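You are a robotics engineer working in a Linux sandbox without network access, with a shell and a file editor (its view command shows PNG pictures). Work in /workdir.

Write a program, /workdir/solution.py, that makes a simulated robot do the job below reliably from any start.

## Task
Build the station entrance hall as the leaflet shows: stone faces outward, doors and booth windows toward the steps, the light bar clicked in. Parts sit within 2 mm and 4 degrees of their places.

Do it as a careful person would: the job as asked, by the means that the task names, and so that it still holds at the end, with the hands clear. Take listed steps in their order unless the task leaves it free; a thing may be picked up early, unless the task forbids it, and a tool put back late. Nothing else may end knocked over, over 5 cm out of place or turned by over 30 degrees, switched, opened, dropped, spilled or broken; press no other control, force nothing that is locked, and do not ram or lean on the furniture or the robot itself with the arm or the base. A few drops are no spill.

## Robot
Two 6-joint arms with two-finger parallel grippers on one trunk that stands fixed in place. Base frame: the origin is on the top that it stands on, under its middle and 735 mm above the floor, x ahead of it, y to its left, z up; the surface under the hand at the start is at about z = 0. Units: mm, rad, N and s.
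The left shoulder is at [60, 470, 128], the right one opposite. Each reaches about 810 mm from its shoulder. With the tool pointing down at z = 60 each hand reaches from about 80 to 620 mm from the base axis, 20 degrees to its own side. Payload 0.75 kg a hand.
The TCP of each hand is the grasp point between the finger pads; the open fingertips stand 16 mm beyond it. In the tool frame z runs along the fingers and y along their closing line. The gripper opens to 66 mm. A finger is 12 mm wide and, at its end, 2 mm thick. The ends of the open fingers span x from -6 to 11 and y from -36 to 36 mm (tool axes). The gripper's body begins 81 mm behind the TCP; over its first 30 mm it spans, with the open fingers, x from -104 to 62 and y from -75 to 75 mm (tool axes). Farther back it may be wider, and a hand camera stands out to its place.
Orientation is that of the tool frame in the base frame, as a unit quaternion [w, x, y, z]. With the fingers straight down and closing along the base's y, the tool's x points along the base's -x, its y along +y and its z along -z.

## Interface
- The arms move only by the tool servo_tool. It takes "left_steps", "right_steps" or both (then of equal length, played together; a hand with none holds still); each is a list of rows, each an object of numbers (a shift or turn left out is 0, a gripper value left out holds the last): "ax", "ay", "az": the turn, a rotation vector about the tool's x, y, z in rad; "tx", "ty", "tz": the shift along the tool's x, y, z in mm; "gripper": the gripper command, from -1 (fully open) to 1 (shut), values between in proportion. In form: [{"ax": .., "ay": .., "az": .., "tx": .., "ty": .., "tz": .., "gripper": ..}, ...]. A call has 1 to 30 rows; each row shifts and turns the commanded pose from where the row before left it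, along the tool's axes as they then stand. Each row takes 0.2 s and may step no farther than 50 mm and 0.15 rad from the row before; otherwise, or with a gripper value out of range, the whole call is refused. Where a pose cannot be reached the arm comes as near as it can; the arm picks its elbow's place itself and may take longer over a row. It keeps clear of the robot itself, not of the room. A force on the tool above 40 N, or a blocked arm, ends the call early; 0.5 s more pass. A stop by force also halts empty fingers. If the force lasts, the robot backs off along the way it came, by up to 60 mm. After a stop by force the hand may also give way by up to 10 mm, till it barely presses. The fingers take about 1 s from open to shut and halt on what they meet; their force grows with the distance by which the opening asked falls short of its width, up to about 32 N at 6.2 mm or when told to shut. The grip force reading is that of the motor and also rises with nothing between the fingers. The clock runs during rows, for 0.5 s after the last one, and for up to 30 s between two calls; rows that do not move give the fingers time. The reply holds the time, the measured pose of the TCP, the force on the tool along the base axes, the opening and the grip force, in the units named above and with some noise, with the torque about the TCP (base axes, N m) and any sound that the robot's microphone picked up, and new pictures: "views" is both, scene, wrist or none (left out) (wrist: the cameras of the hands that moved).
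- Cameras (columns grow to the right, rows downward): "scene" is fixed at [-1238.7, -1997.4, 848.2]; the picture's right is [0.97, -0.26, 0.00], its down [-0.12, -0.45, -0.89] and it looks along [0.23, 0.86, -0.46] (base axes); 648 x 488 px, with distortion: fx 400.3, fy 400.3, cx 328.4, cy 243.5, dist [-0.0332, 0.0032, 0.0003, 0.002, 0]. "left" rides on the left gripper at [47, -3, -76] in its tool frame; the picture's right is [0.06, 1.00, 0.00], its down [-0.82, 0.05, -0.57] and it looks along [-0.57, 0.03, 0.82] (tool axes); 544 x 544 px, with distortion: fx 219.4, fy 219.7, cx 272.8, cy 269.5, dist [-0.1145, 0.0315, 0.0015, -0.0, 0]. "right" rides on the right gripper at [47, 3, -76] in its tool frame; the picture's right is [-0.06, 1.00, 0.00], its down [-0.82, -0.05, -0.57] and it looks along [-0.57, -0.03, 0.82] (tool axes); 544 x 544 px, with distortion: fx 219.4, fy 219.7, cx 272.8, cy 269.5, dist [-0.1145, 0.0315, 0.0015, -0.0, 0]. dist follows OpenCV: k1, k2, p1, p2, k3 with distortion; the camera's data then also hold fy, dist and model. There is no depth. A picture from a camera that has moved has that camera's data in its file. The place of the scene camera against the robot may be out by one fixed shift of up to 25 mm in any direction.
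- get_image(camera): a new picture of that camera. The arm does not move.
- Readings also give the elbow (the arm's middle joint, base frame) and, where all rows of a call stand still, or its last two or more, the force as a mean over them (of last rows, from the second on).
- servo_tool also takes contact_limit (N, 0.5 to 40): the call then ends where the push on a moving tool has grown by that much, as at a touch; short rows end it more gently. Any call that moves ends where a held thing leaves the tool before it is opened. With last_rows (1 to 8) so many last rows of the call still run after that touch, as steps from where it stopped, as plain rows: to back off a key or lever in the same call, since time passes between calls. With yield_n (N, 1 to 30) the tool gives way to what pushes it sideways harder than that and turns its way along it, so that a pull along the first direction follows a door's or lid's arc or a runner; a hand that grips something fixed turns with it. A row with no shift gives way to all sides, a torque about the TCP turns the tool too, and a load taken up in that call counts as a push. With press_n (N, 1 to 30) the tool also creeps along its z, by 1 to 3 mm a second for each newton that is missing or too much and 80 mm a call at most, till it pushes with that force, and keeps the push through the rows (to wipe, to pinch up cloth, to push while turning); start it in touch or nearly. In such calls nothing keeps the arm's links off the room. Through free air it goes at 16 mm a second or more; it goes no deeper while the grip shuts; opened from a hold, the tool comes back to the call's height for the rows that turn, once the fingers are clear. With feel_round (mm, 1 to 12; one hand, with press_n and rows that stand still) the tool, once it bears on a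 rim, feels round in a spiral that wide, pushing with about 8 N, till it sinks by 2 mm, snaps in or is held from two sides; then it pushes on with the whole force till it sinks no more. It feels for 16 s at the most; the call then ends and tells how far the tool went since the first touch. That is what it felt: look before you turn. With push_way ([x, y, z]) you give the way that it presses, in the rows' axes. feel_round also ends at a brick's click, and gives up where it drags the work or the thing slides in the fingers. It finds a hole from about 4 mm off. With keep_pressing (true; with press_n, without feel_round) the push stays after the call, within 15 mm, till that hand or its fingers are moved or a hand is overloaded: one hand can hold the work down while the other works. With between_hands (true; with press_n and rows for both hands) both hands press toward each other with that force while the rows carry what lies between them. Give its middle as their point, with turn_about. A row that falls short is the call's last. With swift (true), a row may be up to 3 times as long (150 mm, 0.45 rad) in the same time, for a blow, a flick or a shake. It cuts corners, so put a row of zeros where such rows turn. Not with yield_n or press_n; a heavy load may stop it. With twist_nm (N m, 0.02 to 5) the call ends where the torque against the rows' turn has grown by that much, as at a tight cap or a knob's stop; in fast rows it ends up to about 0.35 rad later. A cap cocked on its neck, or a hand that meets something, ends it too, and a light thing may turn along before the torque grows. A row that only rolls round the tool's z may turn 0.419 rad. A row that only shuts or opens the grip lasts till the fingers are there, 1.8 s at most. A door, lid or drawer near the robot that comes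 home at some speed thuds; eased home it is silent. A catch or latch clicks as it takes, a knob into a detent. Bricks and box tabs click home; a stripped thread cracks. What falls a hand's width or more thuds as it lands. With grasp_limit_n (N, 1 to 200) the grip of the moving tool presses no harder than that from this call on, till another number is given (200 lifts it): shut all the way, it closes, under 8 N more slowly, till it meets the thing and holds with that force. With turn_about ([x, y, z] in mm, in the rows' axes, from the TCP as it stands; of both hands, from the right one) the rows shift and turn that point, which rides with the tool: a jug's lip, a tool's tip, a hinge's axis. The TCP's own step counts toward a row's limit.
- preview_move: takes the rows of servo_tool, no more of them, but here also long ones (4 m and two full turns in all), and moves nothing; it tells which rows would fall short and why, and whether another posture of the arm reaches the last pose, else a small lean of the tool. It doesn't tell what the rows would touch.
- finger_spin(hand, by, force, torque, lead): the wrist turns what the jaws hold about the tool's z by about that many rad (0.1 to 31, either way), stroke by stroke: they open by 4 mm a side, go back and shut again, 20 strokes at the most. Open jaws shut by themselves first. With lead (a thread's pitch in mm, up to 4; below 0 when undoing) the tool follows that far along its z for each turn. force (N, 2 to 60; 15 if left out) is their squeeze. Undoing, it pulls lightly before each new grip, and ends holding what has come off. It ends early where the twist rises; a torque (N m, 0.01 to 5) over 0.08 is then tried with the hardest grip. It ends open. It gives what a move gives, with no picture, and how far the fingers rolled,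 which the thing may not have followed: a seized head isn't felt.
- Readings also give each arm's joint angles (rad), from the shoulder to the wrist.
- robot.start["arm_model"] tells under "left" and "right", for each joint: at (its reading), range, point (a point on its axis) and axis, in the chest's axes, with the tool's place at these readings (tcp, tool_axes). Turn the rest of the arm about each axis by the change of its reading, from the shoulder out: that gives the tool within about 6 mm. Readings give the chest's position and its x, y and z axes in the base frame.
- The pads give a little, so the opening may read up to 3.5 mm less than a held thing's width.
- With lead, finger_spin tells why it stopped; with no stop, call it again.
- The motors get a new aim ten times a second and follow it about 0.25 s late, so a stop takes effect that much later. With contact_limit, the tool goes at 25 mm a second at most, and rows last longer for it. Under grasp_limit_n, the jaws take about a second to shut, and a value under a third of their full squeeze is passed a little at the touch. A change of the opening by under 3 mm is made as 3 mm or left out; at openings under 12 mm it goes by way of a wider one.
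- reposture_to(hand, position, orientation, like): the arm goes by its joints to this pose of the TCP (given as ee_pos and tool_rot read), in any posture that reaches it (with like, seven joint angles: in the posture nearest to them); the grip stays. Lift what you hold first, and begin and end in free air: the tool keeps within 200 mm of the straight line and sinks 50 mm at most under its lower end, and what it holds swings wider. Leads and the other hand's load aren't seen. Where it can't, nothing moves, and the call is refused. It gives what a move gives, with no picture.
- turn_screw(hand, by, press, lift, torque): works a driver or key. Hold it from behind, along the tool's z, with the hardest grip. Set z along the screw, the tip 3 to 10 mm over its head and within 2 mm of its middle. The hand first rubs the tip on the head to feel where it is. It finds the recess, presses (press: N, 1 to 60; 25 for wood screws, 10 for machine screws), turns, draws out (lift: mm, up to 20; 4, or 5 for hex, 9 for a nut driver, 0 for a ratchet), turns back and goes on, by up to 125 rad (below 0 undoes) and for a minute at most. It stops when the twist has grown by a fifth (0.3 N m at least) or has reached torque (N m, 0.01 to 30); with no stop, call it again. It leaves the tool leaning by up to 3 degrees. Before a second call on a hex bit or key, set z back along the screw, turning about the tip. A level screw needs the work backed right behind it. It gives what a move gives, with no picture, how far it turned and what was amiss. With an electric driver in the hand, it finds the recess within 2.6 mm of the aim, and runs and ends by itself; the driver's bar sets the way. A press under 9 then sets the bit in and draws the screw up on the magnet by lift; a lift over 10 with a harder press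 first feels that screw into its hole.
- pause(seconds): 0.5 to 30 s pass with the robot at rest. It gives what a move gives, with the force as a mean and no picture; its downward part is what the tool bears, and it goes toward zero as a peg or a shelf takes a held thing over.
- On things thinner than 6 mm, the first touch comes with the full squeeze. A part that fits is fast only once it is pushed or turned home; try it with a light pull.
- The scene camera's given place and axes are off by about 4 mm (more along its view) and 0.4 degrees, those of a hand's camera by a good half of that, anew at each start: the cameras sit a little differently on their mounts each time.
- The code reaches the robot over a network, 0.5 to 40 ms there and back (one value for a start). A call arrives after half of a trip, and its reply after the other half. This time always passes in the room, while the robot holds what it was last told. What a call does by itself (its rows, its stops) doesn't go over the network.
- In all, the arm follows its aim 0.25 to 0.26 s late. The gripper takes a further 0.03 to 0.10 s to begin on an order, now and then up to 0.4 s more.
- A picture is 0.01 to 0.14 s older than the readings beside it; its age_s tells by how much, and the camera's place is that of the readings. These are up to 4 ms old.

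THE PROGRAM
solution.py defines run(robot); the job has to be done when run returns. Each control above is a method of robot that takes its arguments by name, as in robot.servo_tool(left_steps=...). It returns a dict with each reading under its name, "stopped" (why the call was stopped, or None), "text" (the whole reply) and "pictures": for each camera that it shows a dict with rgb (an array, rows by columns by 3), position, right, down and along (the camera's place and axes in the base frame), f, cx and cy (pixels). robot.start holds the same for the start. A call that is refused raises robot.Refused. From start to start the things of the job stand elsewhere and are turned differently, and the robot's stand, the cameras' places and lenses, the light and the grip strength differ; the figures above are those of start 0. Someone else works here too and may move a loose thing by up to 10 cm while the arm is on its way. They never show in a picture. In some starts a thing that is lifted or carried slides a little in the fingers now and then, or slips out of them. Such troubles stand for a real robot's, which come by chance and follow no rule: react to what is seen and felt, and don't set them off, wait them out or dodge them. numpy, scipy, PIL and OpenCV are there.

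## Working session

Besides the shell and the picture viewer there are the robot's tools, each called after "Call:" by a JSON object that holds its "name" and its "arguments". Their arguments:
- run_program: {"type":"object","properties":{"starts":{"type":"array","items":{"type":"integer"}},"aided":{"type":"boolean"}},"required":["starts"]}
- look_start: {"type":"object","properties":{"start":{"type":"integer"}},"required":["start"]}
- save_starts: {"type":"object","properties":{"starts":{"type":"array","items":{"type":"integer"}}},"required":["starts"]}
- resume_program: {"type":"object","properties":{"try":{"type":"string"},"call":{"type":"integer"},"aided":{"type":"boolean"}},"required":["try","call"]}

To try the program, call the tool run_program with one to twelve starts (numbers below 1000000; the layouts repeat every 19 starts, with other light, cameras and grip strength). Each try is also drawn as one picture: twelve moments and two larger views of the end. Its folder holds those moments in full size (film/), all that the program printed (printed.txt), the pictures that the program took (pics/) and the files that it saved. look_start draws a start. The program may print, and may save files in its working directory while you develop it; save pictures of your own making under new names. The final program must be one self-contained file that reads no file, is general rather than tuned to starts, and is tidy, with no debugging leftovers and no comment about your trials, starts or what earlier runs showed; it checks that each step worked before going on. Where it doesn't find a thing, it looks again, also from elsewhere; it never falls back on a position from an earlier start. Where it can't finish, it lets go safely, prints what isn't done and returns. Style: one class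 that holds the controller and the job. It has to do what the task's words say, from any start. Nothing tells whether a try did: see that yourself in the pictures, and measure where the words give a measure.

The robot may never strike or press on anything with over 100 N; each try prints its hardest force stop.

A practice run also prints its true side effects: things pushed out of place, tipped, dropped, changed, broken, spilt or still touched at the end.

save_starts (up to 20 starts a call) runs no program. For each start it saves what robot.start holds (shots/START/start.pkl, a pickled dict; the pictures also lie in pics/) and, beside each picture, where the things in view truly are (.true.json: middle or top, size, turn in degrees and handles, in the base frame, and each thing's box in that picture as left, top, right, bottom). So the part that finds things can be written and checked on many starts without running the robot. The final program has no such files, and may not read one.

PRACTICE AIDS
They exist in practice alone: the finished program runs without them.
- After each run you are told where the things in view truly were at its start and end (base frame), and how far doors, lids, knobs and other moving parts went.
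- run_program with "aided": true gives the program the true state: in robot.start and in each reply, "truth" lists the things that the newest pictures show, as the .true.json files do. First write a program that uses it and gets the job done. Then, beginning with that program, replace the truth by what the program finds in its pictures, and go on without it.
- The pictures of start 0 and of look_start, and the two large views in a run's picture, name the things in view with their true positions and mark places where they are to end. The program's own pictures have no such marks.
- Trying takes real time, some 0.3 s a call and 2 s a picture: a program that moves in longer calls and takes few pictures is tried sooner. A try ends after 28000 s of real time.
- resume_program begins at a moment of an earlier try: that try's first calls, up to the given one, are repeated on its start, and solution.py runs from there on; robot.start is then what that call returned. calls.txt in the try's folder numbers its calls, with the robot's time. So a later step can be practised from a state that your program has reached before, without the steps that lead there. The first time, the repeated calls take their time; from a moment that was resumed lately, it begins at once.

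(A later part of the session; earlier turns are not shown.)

```bash
cd /workdir
cp -r src tmp/src_c12; cat src/a_geometry.py src/b_shapes.py src/c_parts.py
```

```text
"""Builds the model station entrance hall with two soft arms and their hand cameras.

The parts are known by their shapes and are found by fitting these shapes to the
pictures. The base plate anchors the frame in which the arms are calibrated.
"""
from itertools import islice, product
from types import SimpleNamespace as Record

import cv2
import numpy as np
from scipy.spatial import ConvexHull
from scipy.spatial.transform import Rotation

# ------------------------------------------------------------------ geometry

DEG = np.pi / 180
X, Y, Z = np.eye(3)


def frame(p=(0, 0, 0), R=np.eye(3)):
    T = np.eye(4)
    T[:3, :3], T[:3, 3] = R, p
    return T


def inverse(T):
    return frame(-T[:3, 3] @ T[:3, :3], T[:3, :3].T)


def carry(T, points):
    return np.asarray(points) @ T[:3, :3].T + T[:3, 3]


def skew(v):
    return np.array([[0, -v[2], v[1]], [v[2], 0, -v[0]], [-v[1], v[0], 0]])


def spin(v):
    """The rotation matrix of a rotation vector."""
    angle = np.sqrt(np.dot(v, v)) + 1e-12
    K = skew(v) / angle
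    return np.eye(3) + np.sin(angle) * K + (1 - np.cos(angle)) * K @ K


def nudge(T, x):
    """T shifted by x[:3] and turned about its own origin by x[3:], in world axes."""
    return frame(T[:3, 3] + x[:3], spin(x[3:]) @ T[:3, :3])


def offset(A, B):
    """The nudge that takes B to A."""
    return np.r_[A[:3, 3] - B[:3, 3], Rotation.from_matrix(A[:3, :3] @ B[:3, :3].T).as_rotvec()]


def lever(centre, T):
    """The matrix that turns a nudge about the centre into a nudge of T."""
    return np.block([[np.eye(3), -skew(T[:3, 3] - centre)], [np.zeros((3, 3)), np.eye(3)]])


def shifted(T, v):
    return frame(T[:3, 3] + v, T[:3, :3])


def upright(x, y, z, yaw=0):
    return frame((x, y, z), spin(Z * yaw))


HALF_TURN = upright(0, 0, 0, np.pi)


def heading(T):
    return np.arctan2(T[1, 0], T[0, 0])


def nearness(points, places):
    """Each point's distance from the nearest of the places, as seen from above."""
    gaps = np.asarray(points)[..., None, :2] - np.reshape(places, (-1, 3))[:, :2]
    return np.linalg.norm(gaps, axis=-1).min(-1, initial=np.inf)


def tightness(mm, degrees):
    """The information matrix of a pose that is known to within these spreads."""
    return np.diag(np.r_[np.ones(3) / mm, np.ones(3) / degrees / DEG] ** 2)


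def downward(yaw, pitch=0):
    """A tool that points down, its camera on the side opposite to yaw, leaning toward yaw."""
    return spin(Z * yaw) @ spin(-Y * pitch) @ np.diag([-1.0, 1, -1])


# ---------------------------------------------------------------- kinematics

HANDS = ('right', 'left')
SHOULDER = {'left': np.array([60, 470, 128.0]), 'right': np.array([60, -470, 128.0])}
JOINT_SIGNS = {'left': np.array([-1, 1, 1, -1, 1, -1]), 'right': np.ones(6)}
UPPER_ARM, FOREARM, HAND = np.array([59.75, 0, 300.03]), 300.0, 199.73
# Poses are chosen within the easy range of the joints; a move that is under way may use the full one.
EASY_RANGE = np.array([(-2.6, -1.2, 0.36, -2.9, 0.2, -3.0), (2.6, 1.2, 2.9, 2.9, 2.15, 3.0)])
FULL_RANGE = np.array([(-3.0, -1.7, 0.27, -3.04, 0.05, -3.04), (3.0, 1.215, 3.05, 3.04, 2.19, 3.04)])
LINK_WEIGHTS = (7.8, 8.8, 8.8)
FRICTION_MIDDLE = np.array([0, -0.35, 0.25, 0, 0, 0]) * DEG
FRICTION_BAND = np.array([0.28, 0.65, 0.5, 0.25, 0.25, 0.3]) * DEG


def chain(hand, q):
    """The tool's pose, and a point on and the direction of each joint's axis."""
    R1 = spin(Z * q[0])
    R2 = R1 @ spin(Y * q[1])
    R3 = R2 @ spin(Y * q[2])
    R4 = R3 @ spin(Z * q[3])
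    R6 = R4 @ spin(Y * q[4]) @ spin(Z * q[5])
    shoulder = SHOULDER[hand]
    elbow = shoulder + R2 @ UPPER_ARM
    wrist = elbow + R3[:, 2] * FOREARM
    return (frame(wrist + R6[:, 2] * HAND, R6),
            np.array([shoulder, shoulder, elbow, wrist, wrist, wrist]),
            np.array([Z, R1[:, 1], R1[:, 1], R3[:, 2], R4[:, 1], R6[:, 2]]))


def jacobian(points, axes, at):
    return np.vstack([np.cross(axes, at - points).T, axes.T])


def joints_of(hand, T):
    """The elbow-up joint angles of a tool pose, or None beyond the arm's length."""
    w = T[:3, 3] - HAND * T[:3, 2] - SHOULDER[hand]
    upper, crook = np.linalg.norm(UPPER_ARM), np.arctan2(UPPER_ARM[0], UPPER_ARM[2])
    c = (w @ w - upper ** 2 - FOREARM ** 2) / (2 * upper * FOREARM)
    if abs(c) > 1:
        return None
    bend = np.arccos(c)
    q1 = np.arctan2(w[1], w[0])
    q2 = (np.arctan2(np.hypot(w[0], w[1]), w[2]) - crook
          - np.arctan2(FOREARM * np.sin(bend), upper + FOREARM * c))
    M = (spin(Z * q1) @ spin(Y * (q2 + bend + crook))).T @ T[:3, :3]
    return np.array([q1, q2, bend + crook, np.arctan2(M[1, 2], M[0, 2]),
                     np.arccos(np.clip(M[2, 2], -1, 1)), np.arctan2(M[2, 1], -M[2, 0])])


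def inward(hand, T):
    """The level direction from a pose to the arm's shoulder."""
    way = (SHOULDER[hand] - T[:3, 3]) * (1, 1, 0)
    return way / np.linalg.norm(way)


def gravity_torques(hand, q):
    T, points, axes = chain(hand, q)
    centres = ((points[1] + points[2]) / 2, (points[2] + points[3]) / 2, points[3] + T[:3, 2] * 100)
    levers = np.cross(Z, axes)
    return sum(weight / 1000 * ((points - centre) * levers).sum(1) * (np.arange(6) <= last)
                for weight, centre, last in zip(LINK_WEIGHTS, centres, (1, 2, 5)))


# -------------------------------------------------------------------- shapes

(ANY, HIDDEN, MAT, TABLE, PLY, PAVING, PIT, STONE, WHITE, CREAM, SAND, SLATE, BROWN, GREEN, TEAL,
 GLASS, DIAL, ORANGE, DARK, RED, ICE, AMBER) = range(22)
COLOURS = np.array([
    (0, 0, 0), (0, 0, 0), (70, 100, 90), (183, 176, 144), (165, 150, 112), (166, 175, 172),
    (90, 96, 96), (175, 184, 166), (192, 202, 190), (222, 228, 204), (218, 220, 166),
    (98, 112, 116), (105, 76, 58), (85, 132, 96), (85, 150, 136), (48, 58, 60), (239, 239, 228),
    (185, 150, 108), (58, 63, 67), (120, 52, 30), (215, 230, 233), (222, 182, 76)], float)


def box(xs, ys, zs, stuff):
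    return np.array(list(product(xs, ys, zs)), float), stuff


def block(w, d, z0, z1, stuff, x=0, y=0):
    return box((x - w / 2, x + w / 2), (y - d / 2, y + d / 2), (z0, z1), stuff)


def lathe(rings, stuff, n=16):
    a = (np.arange(n) + 0.5) * 2 * np.pi / n
    return np.vstack([np.c_[r * np.cos(a), r * np.sin(a), np.full(n, z)] for r, z in rings]), stuff


def slab(w, d, z0, z1, stuff, holes):
    """A plate with holes (w, d, x, y), cut into boxes."""
    ys = sorted({-d / 2, d / 2} | {y + s * hd / 2 for _, hd, _, y in holes for s in (-1, 1)})
    boxes = []
    for y0, y1 in zip(ys, ys[1:]):
        cuts = [x + s * hw / 2 for hw, hd, x, y in holes for s in (-1, 1)
                if abs((y0 + y1) / 2 - y) < hd / 2]
        xs = [-w / 2] + sorted(cuts) + [w / 2]
        boxes += [box(span, (y0, y1), (z0, z1), stuff) for span in zip(xs[::2], xs[1::2])]
    return boxes


def shape(solids, step=2.5, berth=1):
    """A union of convex solids, with points along its open edges; it needs berth times the usual clearance."""
    planes, starts, stuffs, rows = [], [], [], []
    for corners, stuff in solids:
        hull = ConvexHull(corners)
        faces, face_of = np.unique(hull.equations.round(5), axis=0, return_inverse=True)
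        starts.append(len(planes))
        planes += list(faces)
        stuffs += [stuff] * len(faces)
        for i, k in product(range(len(face_of)), range(3)):
            j = hull.neighbors[i, k]
            if i < j and face_of[i] != face_of[j]:
                a, b = corners[np.delete(hull.simplices[i], k)]
                length = np.linalg.norm(b - a)
                n = max(1, int(length / step))
                rows += [np.r_[a + t * (b - a), (b - a) / n, faces[face_of[i], :3],
                               faces[face_of[j], :3]] for t in (np.arange(n) + 0.5) / n]
    corners = np.vstack([c for c, _ in solids])
    s = Record(planes=np.array(planes, np.float32), starts=np.array(starts), stuffs=np.array(stuffs),
               owner=np.repeat(np.arange(len(starts)), np.diff(np.r_[starts, len(planes)])),
               corners=corners, low=corners.min(0), high=corners.max(0), berth=berth)
    s.middle = (s.low + s.high) / 2
    p, along, n1, n2 = np.split(np.array(rows), 4, 1)
    free = (gap(s, p + 0.15 * (n1 - 0.6 * n2)) > 0) | (gap(s, p + 0.15 * (n2 - 0.6 * n1)) > 0)
    s.points, s.along, s.n1, s.n2 = p[free], along[free], n1[free], n2[free]
    s.box = box(*zip(s.low, s.high), ANY)[0]
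    return s


def skin(s, step):
    """Points on a grid over the shape's surface, with their normals, stuffs and areas."""
    rows = []
    for axis, sign in product(range(3), (-1, 1)):
        counts = np.ceil((s.high - s.low) / step).astype(int)
        counts[axis] = 1
        cell = (s.high - s.low) / counts
        aims = s.low + (np.indices(counts).reshape(3, -1).T + 0.5) * cell
        origin = s.middle + np.eye(3)[axis] * sign * 20000
        rays = (aims - origin) / np.linalg.norm(aims - origin, axis=1, keepdims=True)
        reach, who, stuff, normal = cast([body(s, np.eye(4))], origin, rays)
        k = (who == 0) & (np.abs(normal).argmax(1) == axis)
        area = np.prod(cell) / cell[axis] / np.abs(normal[k, axis])
        rows.append(np.c_[origin + rays[k] * reach[k, None], normal[k], stuff[k], area])
    rows = np.vstack(rows)
    return Record(points=rows[:, :3], normals=rows[:, 3:6], stuffs=rows[:, 6].astype(int), areas=rows[:, 7])


def probes_of(s, step):
    """Points on the shape's faces and edges, about step apart, to test it against others."""
    points = np.vstack([s.corners, s.points, skin(s, step).points])
    return points[np.unique((points / step * 1.3).round(), axis=0, return_index=True)[1]]


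def gap(s, points):
    """A lower bound of each point's distance from the shape; below 0 inside it."""
    heights = points.astype(np.float32) @ s.planes[:, :3].T + s.planes[:, 3]
    return np.maximum.reduceat(heights, s.starts, 1).min(1)


def clearance(clouds, obstacles, cap=30.0):
    """For each cloud of points its least gap from the obstacles, up to cap."""
    least, low, high = np.full(len(clouds), cap), clouds.min(1), clouds.max(1)
    for thing in obstacles:
        s, corners = thing.shape, carry(thing.T, thing.shape.box)
        rows = np.flatnonzero(np.maximum(corners.min(0) - high, low - corners.max(0)).max(1) < least * s.berth)
        local = carry(inverse(thing.T), clouds[rows])
        r, k = np.nonzero(np.maximum(s.low - local, local - s.high).max(2) < least[rows, None] * s.berth)
        np.minimum.at(least, rows[r], gap(s, local[r, k]) / s.berth)
    return least


def cast(bodies, origin, rays):
    """For each unit ray the distance, index, stuff and normal of the body that it meets."""
    n = len(rays)
    reach, who, stuff, normal = np.full(n, np.inf), np.full(n, -1), np.zeros(n, int), np.zeros((n, 3))
    for i, body in enumerate(bodies):
        s, R = body.shape, body.T[:3, :3]
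        o, d = (origin - body.T[:3, 3]) @ R, rays @ R + 1e-9
        a, b = (s.low - o) / d, (s.high - o) / d
        near, far = np.minimum(a, b).max(1), np.maximum(a, b).min(1)
        hits = np.flatnonzero((near <= far) & (far > 0) & (near < reach))
        batch = 1000000 // len(s.planes)
        for k in (hits[j:j + batch] for j in range(0, len(hits), batch)):
            slope = d[k].astype(np.float32) @ s.planes[:, :3].T + 1e-12
            t = -(s.planes[:, :3] @ o + s.planes[:, 3]).astype(np.float32) / slope
            enter = np.where(slope < 0, t, -np.inf)
            inward = np.maximum.reduceat(enter, s.starts, 1)
            outward = np.minimum.reduceat(np.where(slope > 0, t, np.inf), s.starts, 1)
            inward[(inward > outward) | (inward <= 0)] = np.inf
            face = np.where(s.owner == inward.argmin(1)[:, None], enter, -np.inf).argmax(1)
            nearer = inward.min(1) < reach[k]
            k, face = k[nearer], face[nearer]
            reach[k], who[k], stuff[k] = inward.min(1)[nearer], i, s.stuffs[face]
            normal[k] = s.planes[face, :3] @ R.T
    return reach, who, stuff, normal


def shade(stuff, normal, light):
    return COLOURS[stuff] * (light[0] + (light[1] - light[0]) * np.clip(normal[:, 2], -0.4, 1))[:, None]


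def body(form, T, info=None, **more):
    """A shape in the world; with info, a fit may move it about the pose that it has now."""
    return Record(shape=form, T=T, prior=T, info=info, **more)


# ------------------------------------------------------------ kit and hands
# A part's frame: origin in the middle of its foot, x along it, front toward -y.

MAT_TOP, PLATE_TOP, SOCKET_DEPTH, PLAY = 9.0, 21.0, 5.0, 0.4
COLUMN_XS = [(k - 2.5) * 32.12 for k in range(6)]
BAYS = np.array([-61.1, -32.1, 0, 32.1, 61.1])
SOCKETS = ([(174, 14, 0, 50.1), (174, 14, 0, -14.2), (30, 18, 0, 30)]
           + [(12, 46, s * 80.3, 18) for s in (-1, 1)] + [(36, 14, s * 44.1, 18) for s in (-1, 1)]
           + [(16, 16, x, -48.3) for x in COLUMN_XS])


def prism(outline, ys, stuff):
    return np.array([(x, y, z) for y in ys for x, z in outline], float), stuff


def taper(sections, stuff):
    return np.array([(x, y, z) for z, xs, ys in sections for x in xs for y in ys], float), stuff


def foot(w, d, height, stuff):
    """A block whose lower edges are bevelled."""
    return taper([(z, (cut - w / 2, w / 2 - cut), (cut - d / 2, d / 2 - cut))
                  for z, cut in ((0, 1), (1, 0), (height, 0))], stuff)


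def turned(solid, R):
    return solid[0] @ R.T, solid[1]


def wall(length, depth, doors=0):
    """A wall on a plinth, with two rows of windows and a cornice in front; the long ones end in piers."""
    solids = [foot(length, depth, 8.8, PAVING), block(length, 6, 8.8, 100, STONE),
              block(length, 1, 96, 100, STONE, y=-3)]
    for x in BAYS[np.abs(BAYS) < length / 2]:
        solids += [block(16.2, 6.2, 48.3, 84.1, GLASS, x),
                   block(16.2, 6.2, *((9.8, 36.9, RED) if abs(x) < doors else (17.4, 36.8, GLASS)), x)]
    for x in (-79.8, 79.8) * (length > 100):
        solids += [block(13.6, 13.3, 8.8, 96, STONE, x), block(14.4, 14.2, 96, 100, STONE, x)]
    return solids


def gable(eave, ridge, ys, stuff):
    return prism(((-88.7, 5), (88.7, 5), (-88.7, eave), (88.7, eave), (0, ridge)), ys, stuff)


def dials(radius, proud, stuff):
    ring = [(radius * np.cos(a), 21.2 + radius * np.sin(a)) for a in np.arange(12) * np.pi / 6]
    dial = prism(ring, (-12 - proud, 12 + proud), stuff)
    return [dial, turned(dial, spin(Z * np.pi / 2))]


def part(name, solids, turns=1):
    """A shape that can be searched for. It looks the same in so many turns about its z."""
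    s = shape(solids)
    size = s.high - s.low
    s.name, s.turns = name, turns
    s.skin = skin(s, np.sqrt(size @ np.roll(size, 1) / 130))
    s.probes = probes_of(s, 6)
    return s


PLATE = part('base plate', slab(189, 127, -SOCKET_DEPTH, 0, PAVING,
                                [(w + 2 * PLAY, d + 2 * PLAY, x, y) for w, d, x, y in SOCKETS])
             + [block(189, 127, MAT_TOP - PLATE_TOP, -SOCKET_DEPTH, PIT)])
COLUMN = part('column', [foot(16, 16, 8.3, SAND), lathe([(7.3, 8.3), (7.3, 10.3)], SAND, 12),
                         lathe([(6.5, 10.3), (6.2, 50), (5.5, 93.3)], SAND),
                         lathe([(5.5, 93.3), (6.8, 96.8)], SAND, 8), block(14.5, 14.5, 96.8, 100, SAND),
                         lathe([(2.2, 100), (2.2, 103), (1, 106)], SAND, 8)], 4)
WINDOW_WALL = part('window wall', wall(174, 14))
DOOR_WALL = part('door wall', wall(174, 14, 40))
SIDE_WALL = part('side wall', wall(46, 12))
FRAME = part('ceiling frame', slab(187, 125, 17.3, 22, WHITE, [(179.6, 117.3, 0, 0)])
             + slab(182, 119.8, 0, 17.3, WHITE, [(148.2, 50, 0, 19), (148.2, 16.2, 0, -30.1)])
             + [block(14, d, 2.4, top, WHITE, x, 19 + y) for x in (-67.2, 67.2)
                for d, top, y in ((15, 6.6, 0), (2.5, 11.3, -8.7), (2.5, 11.3, 8.7))])
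ROOF = part('roof', [block(179.3, 117.1, 0, 6, STONE), gable(6.1, 30.4, (-56.5, 56.5), SLATE),
                     gable(7.2, 30.8, (-58.3, -56.5), STONE), gable(7.2, 30.8, (56.5, 58.3), STONE),
                     block(32, 32, 20, 38.3, STONE)] + slab(32, 32, 38.3, 43.8, STONE, [(25, 25, 0, 0)]), 2)
TURRET = part('turret', [foot(24.2, 24.2, 33.3, STONE), block(28.2, 28.2, 33.3, 36.4, WHITE),
                         lathe([(4.2, 36.4), (4.2, 42), (3.2, 43)], STONE, 8)]
              + dials(9.4, 0.3, DARK) + dials(7.8, 0.5, DIAL), 4)
DOME = part('dome', [lathe([(12, 0), (12, 10), (11.1, 14.6), (8.5, 18.5), (4.6, 21.1), (2, 21.9)], TEAL),
                     lathe([(2, 21.9), (0.3, 30)], TEAL, 6), lathe([(4.5, -0.1), (4.5, 1)], DARK, 8)], 8)
BOOTH = part('booth', [block(30, 18, 0, 33.5, GREEN), block(32, 20, 33.5, 36, WHITE)]
             + [block(10.2, 1, 17, 30.9, SAND, x=s * 7.1, y=-8.7) for s in (-1, 1)])
BENCH = part('bench', [block(36, 14, 0, 5.6, STONE), block(34.4, 13.5, 5.6, 10.3, BROWN), block(34.4, 2.9, 10.3, 17, BROWN)]
             + [block(1.3, 13.8, 5.6, 12.7, BROWN, x=k * 16.8) for k in (-1, 0, 1)], 2)
BAR = part('light bar', [block(147, 13.2, 0, 7.4, WHITE), block(147, 13.2, 7.4, 7.9, ICE)]
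           + [block(4.1, 4.1, 7.4, 8.1, AMBER, x=(k - 3.5) * 17.12) for k in range(8)], 2)
BAR.skin.points[BAR.skin.stuffs == ICE, 1] *= 0.6  # its top is sampled between the copper tracks

# The work board in the plate's frame: mat, steps and battens, racks, and the leaflet that leans behind.
RACKS = ([(174, 14, -235, y) for y in (53, -2)] + [(46, 12, x, -57) for x in (-285, -185)]
         + [(16, 16, -135 - 40 * k, -117) for k in range(6)])
MAT_BOARD = shape([block(760, 520, -PLATE_TOP, -13, PLY, y=98), block(752, 512, -13, -12, MAT, y=98)], 20)
BOARD = [MAT_BOARD,
         shape([taper([(-12, (-72, 72), (-81, -63.5)), (-2, (-72, 72), (-66, -63.5))], PAVING)]
               + [block(114, 8, -12.5, -8, ORANGE, y=y) for y in (-86, 68)]
               + [block(8, 73, -12.5, -8, ORANGE, x, -9) for x in (-99, 99)], 20),
         shape([block(w + 10, d + 10, -12.5, -8, ORANGE, x, y) for w, d, x, y in RACKS], 20),
         shape([taper([(-12, (-212, 212), (160, 310)), (252, (-212, 212), (306, 310))], ANY)], 20)]
ROOM = ([shape([box((-60, 900), (-1200, 1200), (-20, 0), TABLE)], 500),
         shape([lathe([(54, 0), (54, 40), (40, 90)], ANY), lathe([(32, 90), (32, 900)], ANY, 8)], 50)]
        + [shape([(lathe(rings, DARK, 8)[0] + (*SHOULDER[hand][:2], 0), DARK) for rings in (
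            [(111, 0), (111, 20)], [(76, 20), (76, 75)], [(60, 75), (60, 170)])], 50, 2) for hand in HANDS])
MAT_EVERYWHERE = shape([box((0, 900), (-1200, 1200), (0, 1), MAT)], 500)
UNSEEN = shape([box((40, 560), (-750, 900), (0, 125), ANY)], 500)

FINGERS = [shape([taper([(z, xs, np.multiply(ys, side)) for z, xs, ys in (
    (16.5, (-3.5, 8.5), (0, 2.5)), (-10, (-12, 16), (0, 11)), (-40, (-23, 26), (3, 28)),
    (-80, (-28, 30), (5, 31)))], HIDDEN)], 4) for side in (-1, 1)]
PALM = shape([box((-28, 28), (-75, 75), (-115, -72), HIDDEN),
              box((-112, -28), (-22, 22), (-138, -91), HIDDEN),
              box((28, 66), (-24, 24), (-115, -68), HIDDEN),
              box((-35, 35), (-35, 35), (-225, -115), HIDDEN)], 8)
LOWER_ARM = shape([box((-35, 35), (-35, 35), (-FOREARM - 30, 25), HIDDEN)], 15)
for limb, spacing in ((FINGERS[0], 5), (FINGERS[1], 5), (PALM, 11), (LOWER_ARM, 25)):
    limb.probes = probes_of(limb, spacing)


def hand_bodies(T, opening):
    return [body(PALM, T)] + [body(finger, T @ frame(Y * side * opening / 2))
                              for finger, side in zip(FINGERS, (-1, 1))]


def cloud(bodies):
    return np.vstack([carry(b.T, b.shape.probes) for b in bodies])
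```

```bash
cd /workdir && cat src/c_steps.py src/d_vision.py src/d_vision2.py
```

```text
# ----------------------------------------------------------- grips and steps

FINGER_GAP, HOVER = 6.0, 40.0
ASKEW = 35 * DEG  # a small part turns this far into fingers that have no room to meet it squarely
UPRIGHT, SIDES = np.eye(3), [spin(v * np.pi / 2) for v in (X, Y, -X, -Y)]
PAD = np.mgrid[-3:8.1:1.5, 0:1, 3.5:16:1.5].reshape(3, -1).T
PAD_MIDDLE = np.array([2.5, 0, 11])
# Where a part may be pinched: point, closing axes, width, the tips' reach past the point, cost.
PINCHES = {
    'bench': [((0, 0, 10), [X], 35, 3.5, 0), ((0, 0, 8), [Y], 14, 2, 2)],
    'booth': [((0, 0, 30), [X], 32, 6, 0), ((0, 0, 30), [Y], 20, 6, 0.5),
              ((0, 0, 16), [X], 30, 5, 2), ((0, 0, 16), [Y], 18, 5, 2)],
    'window wall': [((0, 0, 84), [Y], 7, 7, 0)],
    'door wall': [((0, 0, 84), [Y], 7, 7, 0)],
    'side wall': [((0, 0, 84), [Y], 7, 7, 0), ((0, 0, 70), [X], 46, 3, 4)],
    'column': [((0, 0, 86), [X, Y], 12, 6, 0), ((0, 0, 60), [X, Y], 12, 6, 4)],
    'ceiling frame': [((0, -14, 12), [Y], 16, 6, 0)],
    'light bar': [((x, 0, 5), [Y], 13, 3, abs(x) / 14) for x in (0, -58, 58)],
    'roof': [((0, 0, 38), [X, Y], 32, 6, 0)],
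    'turret': [((0, 0, 30), [X, Y], 28, 6, 0), ((0, 0, 17), [X, Y], 24, 6, 0.5)],
    'dome': [((0, 0, 8), [spin(Z * k * 15 * DEG) @ X for k in range(12)], 24, 4, 0),
             ((0, 0, 8.4), [spin(Z * k * 30 * DEG) @ (0.8, 0, 0.6) for k in range(12)], 27.5, 4, 1)]}


def grips_of(form):
    """The ways to hold a part, the handiest first; hold is the part's pose in the tool's frame."""
    if hasattr(form, 'grips'):
        return form.grips
    grips = []
    for point, axes, width, reach, cost in PINCHES[form.name]:
        pads = np.vstack([PAD + Y * side * (width / 2 - 1.5) for side in (-1, 1)])
        for axis, pitch, side, less in product(axes, np.arange(-180, 180, 10) * DEG, (1, -1), (0, 2.5, 5)):
            along = spin(axis * pitch) @ (axis * axis[2] - Z) / np.sqrt(1 - axis[2] ** 2)
            R = np.c_[np.cross(side * axis, along), side * axis, along]
            G = frame(point - R @ (2.5, 0, 16 - reach + less), R)
            if (gap(form, carry(G, pads)) < 0).sum() < 12:
                continue
            turnable = max(form.high) < 45 and axis is Y and abs(pitch) < 0.4
            for askew in (0, -1, 1)[:1 + 2 * turnable]:
                H, opening = upright(0, 0, 0, askew * ASKEW) @ G, min(width + 2 * FINGER_GAP + 14 * abs(askew), 66)
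                palm, *fingers = (gap(form, cloud([b])).min() for b in hand_bodies(H, opening))
                if palm > 6 and min(fingers) > 2:
                    grips.append(Record(hold=inverse(H), point=np.array(point), axis=side * axis, width=width, opening=opening,
                                        cost=cost + 3 * min(abs(pitch), 1) ** 2 + 0.6 * less + 6 * abs(askew)))
    form.grips = sorted(grips, key=lambda grip: grip.cost)
    return form.grips


def rests_of(form):
    """The rotations in which a part stands firm, other than upright."""
    sizes = np.abs(SIDES) @ (form.high - form.low)
    return [R for R, size in zip(SIDES, sizes) if size[2] < 3 * size.min()]


def points_down(G):
    """Whether a tool comes from high enough, with its jaws level enough, to work on the table."""
    return G[2, 2] < -0.45 and abs(G[2, 1]) < 0.5


def squared(hold, grip):
    """A part's pose in the tool's frame once the flat pads have centred and squared it."""
    R = spin(np.cross(hold[:3, :3] @ grip.axis, Y)) @ hold[:3, :3]
    return frame(carry(hold, grip.point) * (1, 0, 1) - R @ grip.point, R)


def step(form, base, x, y, z, yaw=0, depth=SOCKET_DEPTH):
    """A part's place on the part below it; it enters its seat by depth."""
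    return Record(form=form, base=base, place=upright(x, y, z, yaw * DEG), depth=depth)


STEPS = ([step(BENCH, PLATE, x, 18, -5) for x in (44.1, -44.1)]
         + [step(BOOTH, PLATE, 0, 30, -5), step(WINDOW_WALL, PLATE, 0, 50.1, -5, 180),
            step(SIDE_WALL, PLATE, -80.3, 18, -5, -90), step(SIDE_WALL, PLATE, 80.3, 18, -5, 90),
            step(DOOR_WALL, PLATE, 0, -14.2, -5)]
         + [step(COLUMN, PLATE, x, -48.3, -5) for x in COLUMN_XS[::-1]]
         + [step(FRAME, PLATE, 0, 0, 95, depth=6), step(BAR, FRAME, 0, 19, 6.6, depth=10.7),
            step(ROOF, FRAME, 0, 0, 17.3, depth=4.7), step(TURRET, ROOF, 0, 0, 38.3, depth=5.5),
            step(DOME, TURRET, 0, 0, 36.4, depth=6.6)])


def site_of(step):
    """A step's place in the plate's frame."""
    below = [other for other in STEPS if other.form is step.base]
    return site_of(below[0]) @ step.place if below else step.place


def turns_of(form, T):
    return [T @ upright(0, 0, 0, 2 * np.pi * k / form.turns) for k in range(form.turns)]


def misfit(form, T, goal):
    """How far a part's foot is beside its goal at most, how far above it, and its tilt in degrees."""
    foot = form.box[::2] * (1, 1, 0) * (form is not DOME)
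    way = carry(T, foot) - carry(goal, foot)
    return np.abs(way @ goal[:3, :2]).max(), way[:, 2].max(), np.arccos(min(T[:3, 2] @ goal[:3, 2], 1)) / DEG
# -------------------------------------------------------------------- vision

COLUMNS = 544
LIGHTS = ((0.35, 0.75), (0.55, 1), (0.9, 1.05))  # on upright and on level faces: dim, usual, bright
SPAN = 8.0  # so many pixels along an edge count as one measurement


def project(lens, points):
    """The pixels of points given in the camera's frame."""
    fx, fy, cx, cy, k1, k2, p1, p2 = lens
    z = np.maximum(points[..., 2], 1e-3)
    x, y = points[..., 0] / z, points[..., 1] / z
    r = np.minimum(x * x + y * y, 9)
    g = 1 + r * (k1 + k2 * r)
    return np.stack([fx * (x * g + 2 * p1 * x * y + p2 * (r + 2 * x * x)) + cx,
                     fy * (y * g + p1 * (r + 2 * y * y) + 2 * p2 * x * y) + cy], -1)


def rays_of(lens, pixels):
    rays = np.concatenate([(pixels - lens[2:4]) / lens[:2], np.ones_like(pixels[..., :1])], -1)
    for _ in range(20):
        rays[..., :2] -= 0.9 * (project(lens, rays) - pixels) / lens[:2]
    return rays / np.linalg.norm(rays, axis=-1, keepdims=True)


def pick(image, pixels):
    pixels = pixels.astype(np.float32)
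    return cv2.remap(image, pixels[..., 0], pixels[..., 1], cv2.INTER_CUBIC,
                     borderMode=cv2.BORDER_REPLICATE).astype(np.float32)


def outline(view, thing, others):
    """The edge points of a body that should show in a view, with their expected contrast."""
    s, M = thing.shape, inverse(view.T) @ thing.T
    P = carry(M, s.points)
    front1, front2 = (((n @ M[:3, :3].T) * P).sum(1) < 0 for n in (s.n1, s.n2))
    uv = project(view.lens, P)
    k = np.flatnonzero(((front1 != front2) | (front1 & ((s.n1 * s.n2).sum(1) < 0.8))) & (P[:, 2] > 10)
                       & (uv.min(1) > 5) & (uv[:, 0] < COLUMNS - 6) & (uv[:, 1] < 440))
    P, uv, along = P[k], uv[k], s.along[k] @ M[:3, :3].T
    tangent = (project(view.lens, P + 0.1 * along) - uv) / 0.1
    length = np.linalg.norm(tangent, axis=1) + 1e-9
    normal = tangent[:, ::-1] * (-1, 1) / length[:, None]
    side = np.cross(P, along)
    side /= np.linalg.norm(side, axis=1, keepdims=True) + 1e-9
    rate = ((project(view.lens, P + 0.2 * side) - uv) * normal).sum(1, keepdims=True) / 0.2 + 1e-9
    probes = np.vstack([P + side / rate * d for d in (-1, 1, 0, -4, 4)])
    distance = np.linalg.norm(probes, axis=1)
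    bodies = [thing] + [b for b in others if b is not thing] + view.screens
    rays = probes / distance[:, None] @ view.T[:3, :3].T
    hit = cast(bodies, view.T[:3, 3], rays)
    reach, who, stuff, distance, slant = (a.reshape(5, -1) for a in (*hit[:3], distance, -(rays * hit[3]).sum(1)))
    dim, usual, bright = (shade(hit[2], hit[3], light).reshape(5, len(k), 3) for light in LIGHTS)
    contrast = usual[1] - usual[0]
    ok = ((reach[2] > distance[2] - 0.6) & (stuff != HIDDEN).all(0) & (who[:2] == 0).any(0)
          & ((who[:2] != 0).any(0) | (slant[:2] > 0.2).all(0)) & (length > 0.2) & (np.abs(contrast).max(1) > 12)
          & ((who[:2] == 0) | (reach[:2] > distance[2] - 1.5)).all(0))
    extremes = np.where((stuff[0] == stuff[1])[:, None], contrast, [dim[1] - bright[0], bright[1] - dim[0]])
    extremes *= (stuff[:2] != ANY).all(0)[:, None]
    return Record(view=view, thing=thing, index=k[ok], points=s.points[k[ok]], uv=uv[ok],
                  normal=normal[ok], extremes=extremes[:, ok], gain=(side * rate)[ok], depth=P[ok, 2],
                  span=np.minimum(length[ok], SPAN) / SPAN)


def find_edges(line, reach, count=4):
    """Adds to an outline the offsets and strengths of the edges found across it."""
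    steps = np.arange(-reach - 1.5, reach + 1.6, 0.5)
    across = line.uv[:, None] + steps[:, None] * line.normal[:, None]
    tangent = line.normal[:, None, ::-1] * (1, -1)
    profile = sum(pick(line.view.image, across + s * tangent) for s in (-1, 0, 1)) / 3
    light = (np.maximum(profile, 0) / 255) ** 2.2
    after, before = light[:, 3:] + light[:, 2:-1], light[:, 1:-2] + light[:, :-3]
    slope = np.linalg.norm(after - before, axis=2) * (np.einsum('nkc,enc->enk', after - before, line.extremes) >= 0).any(0)
    a, b, c = slope[:, :-2], slope[:, 1:-1], slope[:, 2:]
    strength = b * 58 * ((after + before).mean(2)[:, 1:-1] / 4 + 0.004) ** -0.545
    strength *= (b > a) & (b >= c) & (strength > 5)
    place = steps[2:-3] + 0.25 + 0.25 * np.clip((a - c) / np.minimum(a - 2 * b + c, -1e-6), -2, 2)
    best = np.argsort(-strength, 1)[:, :count]
    line.offsets = np.take_along_axis(place, best, 1)
    line.strengths = np.minimum(np.abs(np.take_along_axis(strength, best, 1)), 60) ** 1.5
    return line


def agreement(line, M, sigma):
    """Each outline point's miss in pixels and its weight, with the body at M in the camera."""
    P = carry(M, line.points)
    miss = line.offsets - ((line.gain * P).sum(1) * line.depth / P[:, 2])[:, None]
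    weight = line.strengths * np.exp(-0.5 * (miss / sigma) ** 2)
    total = weight.sum(1)
    return (weight * miss).sum(1) / (total + 1e-9), total / (total + 40)


def leverage(line, item):
    """How far a nudge of the line's body, or of its view, moves each point across the outline."""
    P, g = carry(line.thing.T, line.points), line.gain @ line.view.T[:3, :3].T
    return np.c_[g, np.cross(P - item.T[:3, 3], g)] * (1 if item is line.thing else -1)


def fit(views, things, others):
    """Moves the views, and the things that are free, till outlines and pictures agree.

    The search across the outlines begins as wide as the poses are in doubt and then narrows. Each view
    and thing gets the count of its measurements, the share of them that were found, and its covariance.
    """
    free = [item for item in views + things if item.info is not None]
    slot = {id(item): slice(6 * i, 6 * i + 6) for i, item in enumerate(free)}
    world = list({id(b): b for b in things + others}.values())
    for scale in (1, 0.4, 0.16, 0.06):
        lines = [line for view in views for thing in things for line in [outline(view, thing, world)] if len(line.uv)]
        for line in lines:
            line.free = [item for item in (line.thing, line.view) if item.info is not None]
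            spread = sum(((J @ np.linalg.inv(item.info)) * J).sum(1).mean()
                         for item in line.free for J in [leverage(line, item)])
            line.sigma = scale * min(np.sqrt(spread), 7)
            find_edges(line, max(round(2 * line.sigma), 3))
        for shrink in (1, 0.75, 0.55):
            H, pull = np.zeros((6 * len(free),) * 2), np.zeros(6 * len(free))
            for item in free:
                H[slot[id(item)], slot[id(item)]] = item.info
                pull[slot[id(item)]] = item.info @ offset(item.prior, item.T)
            for line in lines:
                sigma = max(line.sigma, 1.3) * shrink
                line.miss, line.weight = agreement(line, inverse(line.view.T) @ line.thing.T, sigma)
                J = np.zeros((len(line.uv), len(pull)))
                for item in line.free:
                    J[:, slot[id(item)]] = leverage(line, item)
                weighted = J.T * line.span * line.weight / sigma ** 2
                H += weighted @ J
                pull += weighted @ line.miss
            step = np.linalg.solve(H, pull)
            for item in free:
                item.T = nudge(item.T, step[slot[id(item)]])
        if all(line.sigma <= 1.3 for line in lines):
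            break
    spread = np.linalg.inv(H)
    for item in views + things:
        own = [line for line in lines if item is line.thing or item is line.view]
        item.count = sum(line.span.sum() for line in own)
        item.share = sum(line.span @ line.weight for line in own) / max(item.count, 1)
        item.spread = spread[slot[id(item)], slot[id(item)]] if item.info is not None else None
    return lines

# Searching goes by colour: a pose scores where its pixels fit the part better than they fit
# what is known to stand there. Colours are binned by red/green, blue/green and brightness.

TONE_LOW, TONE_STEP, TONE_BINS = np.array([-0.9, -0.9, 2.5]), np.array([0.03, 0.03, 0.1]), (60, 42, 32)
STRANGE = 5.0
ROWS = 400
# What is known is rendered in cells of two by two pixels; CELLS holds each pixel's cell.
CELL_CENTRES = np.stack(np.meshgrid(np.arange(0.5, COLUMNS, 2), np.arange(0.5, ROWS, 2)), -1).reshape(-1, 2)
CELLS = (np.arange(ROWS)[:, None] // 2 * (COLUMNS // 2) + np.arange(COLUMNS) // 2).ravel()


def tone(rgb):
    r, g, b = np.moveaxis(np.log(rgb + 4.0), -1, 0)
    return np.stack([r - g, b - g, (r + g + b) / 3], -1)


def facing(normal_z):
    return (normal_z > 0.25).astype(int) + (normal_z > 0.7)


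def oddness_table():
    """How odd each binned colour is for each stuff, on an upright, a sloping and a level face."""
    tones = TONE_LOW + (np.indices(TONE_BINS).reshape(3, -1).T + 0.5) * TONE_STEP
    table = np.zeros((len(COLOURS), 3, len(tones)), np.float32)
    for stuff, (level, shadow) in product(range(len(COLOURS)), enumerate((1, 0.45, 0))):
        usual = tone(COLOURS[stuff])
        hue = 0.035 + 0.03 * shadow + 0.13 * np.abs(usual[:2]).max() + 0.05 * max(4.5 - usual[2], 0)
        miss = tones - usual - shadow * np.array([0.01, -0.08, -0.66])
        miss /= np.c_[np.full((len(miss), 2), hue), np.where(miss[:, 2] < 0, 0.45, 0.2 + 0.15 * shadow)]
        table[stuff, level] = np.minimum(2.5 * np.log1p((miss ** 2).sum(1) / 3) + 0.5 * shadow, STRANGE)
    table[ANY] = 1.5
    return table


ODDNESS = oddness_table()


def digest(view, bodies):
    """Renders the known bodies into a view and bins its colours, freed of their cast."""
    view.rays = (rays_of(view.lens, CELL_CENTRES) @ view.T[:3, :3].T).astype(np.float32)
    view.reach = np.full(len(view.rays), np.inf, np.float32)
    view.stuff, view.level = np.zeros((2, len(view.rays)), np.int8)
    paint(view, view.screens + bodies)
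    tones = tone(view.image[:ROWS])
    plain = np.isin(view.stuff, (MAT, TABLE))
    tints = (tones[::2, ::2].reshape(-1, 3) - tone(COLOURS)[view.stuff])[plain]
    tints = tints[(np.abs(tints) < (0.2, 0.16, 0.6)).all(1)]
    tones -= np.median(tints, 0) + (0, 0, 0.02) if len(tints) > 2000 else 0
    view.bins = np.ravel_multi_index(np.moveaxis(((tones - TONE_LOW) / TONE_STEP).astype(int), -1, 0),
                                     TONE_BINS, 'clip').ravel().astype(np.int32)


def paint(view, bodies):
    reach, _, stuff, normal = cast(bodies, view.T[:3, 3], view.rays)
    k = reach < view.reach
    view.reach[k], view.stuff[k], view.level[k] = reach[k], stuff[k], facing(normal[k, 2])
    view.odd = None


def sight(view, points):
    """The pixel's index for points in the camera's frame, and whether nothing known hides them."""
    u, v = np.moveaxis((project(view.lens.astype(np.float32), points) + 0.5).astype(int), -1, 0)
    inside = (points[..., 2] > 10) & (u >= 0) & (u < COLUMNS) & (v >= 0) & (v < ROWS)
    pixel = (v * COLUMNS + u) * inside
    distance = np.sqrt(np.einsum('...i,...i', points, points))
    return pixel, inside & (distance < view.reach[CELLS[pixel]] + 6), distance


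def oddness(view):
    """How odd each pixel is for the known bodies at it or next to it, lit or in shadow."""
    if view.odd is None:
        view.odd, width = STRANGE, COLUMNS // 2
        for step in (0, -1, 1, -width, width):
            cell = np.clip(CELLS + step, 0, len(view.stuff) - 1)
            lit, shaded = (ODDNESS[view.stuff[cell], level, view.bins] for level in (view.level[cell], 0))
            view.odd = np.minimum(view.odd, np.minimum(lit, shaded + 0.5) + 0.5 * bool(step))
    return view.odd


def evidence(views, form, poses, thin=1):
    """For each pose of a shape, how much better it explains the views, and its area in them."""
    points, normals, stuffs, areas = (a[::thin] for a in vars(form.skin).values())
    gain, area = np.zeros((2, len(poses)))
    level = facing(poses[:, 2, :3] @ normals.T)
    for view in views:
        M = (inverse(view.T) @ poses).astype(np.float32)
        middle = M[:, :3, :3] @ form.middle + M[:, :3, 3]
        k = np.flatnonzero((middle[:, 2] > 0) & (middle[:, 1] < middle[:, 2]) & ((middle ** 2).sum(1) < 520 ** 2))
        turn = M[k, :3, :3].transpose(0, 2, 1)
        P = points.astype(np.float32) @ turn + M[k, None, :3, 3]
        pixel, seen, distance = sight(view, P)
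        slant = np.maximum(-np.einsum('...i,...i', P, normals.astype(np.float32) @ turn), 0) / distance
        weight = seen * slant * areas * thin * (view.lens[0] / np.maximum(distance, 100)) ** 2
        gain[k] += (weight * (oddness(view)[pixel] - ODDNESS[stuffs, level[k], view.bins[pixel]])).sum(1)
        area[k] += weight.sum(1)
    return gain, area


def promise(views, form, points):
    """How well the colours seen at each point speak for a shape there."""
    best = ODDNESS[np.unique(form.skin.stuffs)].min((0, 1))
    total, count = np.zeros((2, len(points)))
    for view in views:
        pixel, seen, distance = sight(view, carry(inverse(view.T), points).astype(np.float32))
        seen &= distance < 520
        total += seen * (oddness(view)[pixel] - best[view.bins[pixel]] - 1)
        count += seen
    return np.maximum(total / (count + 1.5), 0)


def marks(views, thing):
    """Two votes on a part: that its front is where it is taken to be, and that it has red doors.

    The booth's front has the windows; a wall's stone face has light pediments over the upper windows.
    """
    if thing.shape is BOOTH:
        return np.subtract(*evidence(views, BOOTH, np.array([thing.T, thing.T @ HALF_TURN]))[0]) / 100, 0
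    if 'wall' not in thing.shape.name:
        return 0, 0
    bays, votes = BAYS[np.abs(BAYS) < thing.shape.high[0]], np.zeros(2)
    spots = ((-3, 87.5), (3, 87.5), (-15.3, 87.5), (15.3, 87.5), (-4, 29), (4, 29))
    for view, side in product(views, (-1, 1)):
        M = inverse(view.T) @ thing.T
        P = carry(M, [[(x + dx, 3.2 * side, z) for dx, z in spots] for x in bays])
        _, seen, distance = sight(view, P)
        red, _, light = tone(pick(view.image, project(view.lens, P))).T
        weight = np.maximum(-side * P[:, 0] @ M[:3, 1] / distance[:, 0] - 0.3, 0)
        relief = light[:2].mean(0) - light[2:4].mean(0)
        votes += (-side * (weight * seen[:, :4].all(1)) @ np.clip(relief / 0.06 - 1, -1, 1),
                  (weight * seen[:, 4:].all(1) * (np.abs(bays) < 40)) @ np.clip(red[4:].mean(0) / 0.2 - 1, -1, 1))
    return votes


def spun(poses, turns, form):
    """Poses turned about the shape's middle by rotation vectors in world axes."""
    result = poses.copy()
    result[:, :3, :3] = Rotation.from_rotvec(turns).as_matrix() @ poses[:, :3, :3]
    result[:, :3, 3] += (poses[:, :3, :3] - result[:, :3, :3]) @ form.middle
    return result


def jittered(poses, spread, random):
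    """Poses nudged at random with this covariance."""
    x = random.multivariate_normal(np.zeros(6), spread, len(poses))
    result = poses.copy()
    result[:, :3, :3] = Rotation.from_rotvec(x[:, 3:]).as_matrix() @ poses[:, :3, :3]
    result[:, :3, 3] += x[:, :3]
    return result


def evolve(poses, rate, vary, rounds=14, keep=24):
    """Improves poses by varying the best of them, by less and less; returns the best one."""
    scores = rate(poses, 5)
    poses = poses[np.argsort(-scores)[:keep * 6]]
    scores = rate(poses, 1)
    for scale in np.geomspace(1, 0.12, rounds):
        best = np.argsort(-scores)[:max(int(keep * scale), 5)]
        young = vary(poses[np.resize(best, 130)], scale)
        poses, scores = np.vstack([poses[best], young]), np.r_[scores[best], rate(young, 1)]
    return poses[scores.argmax()]
```

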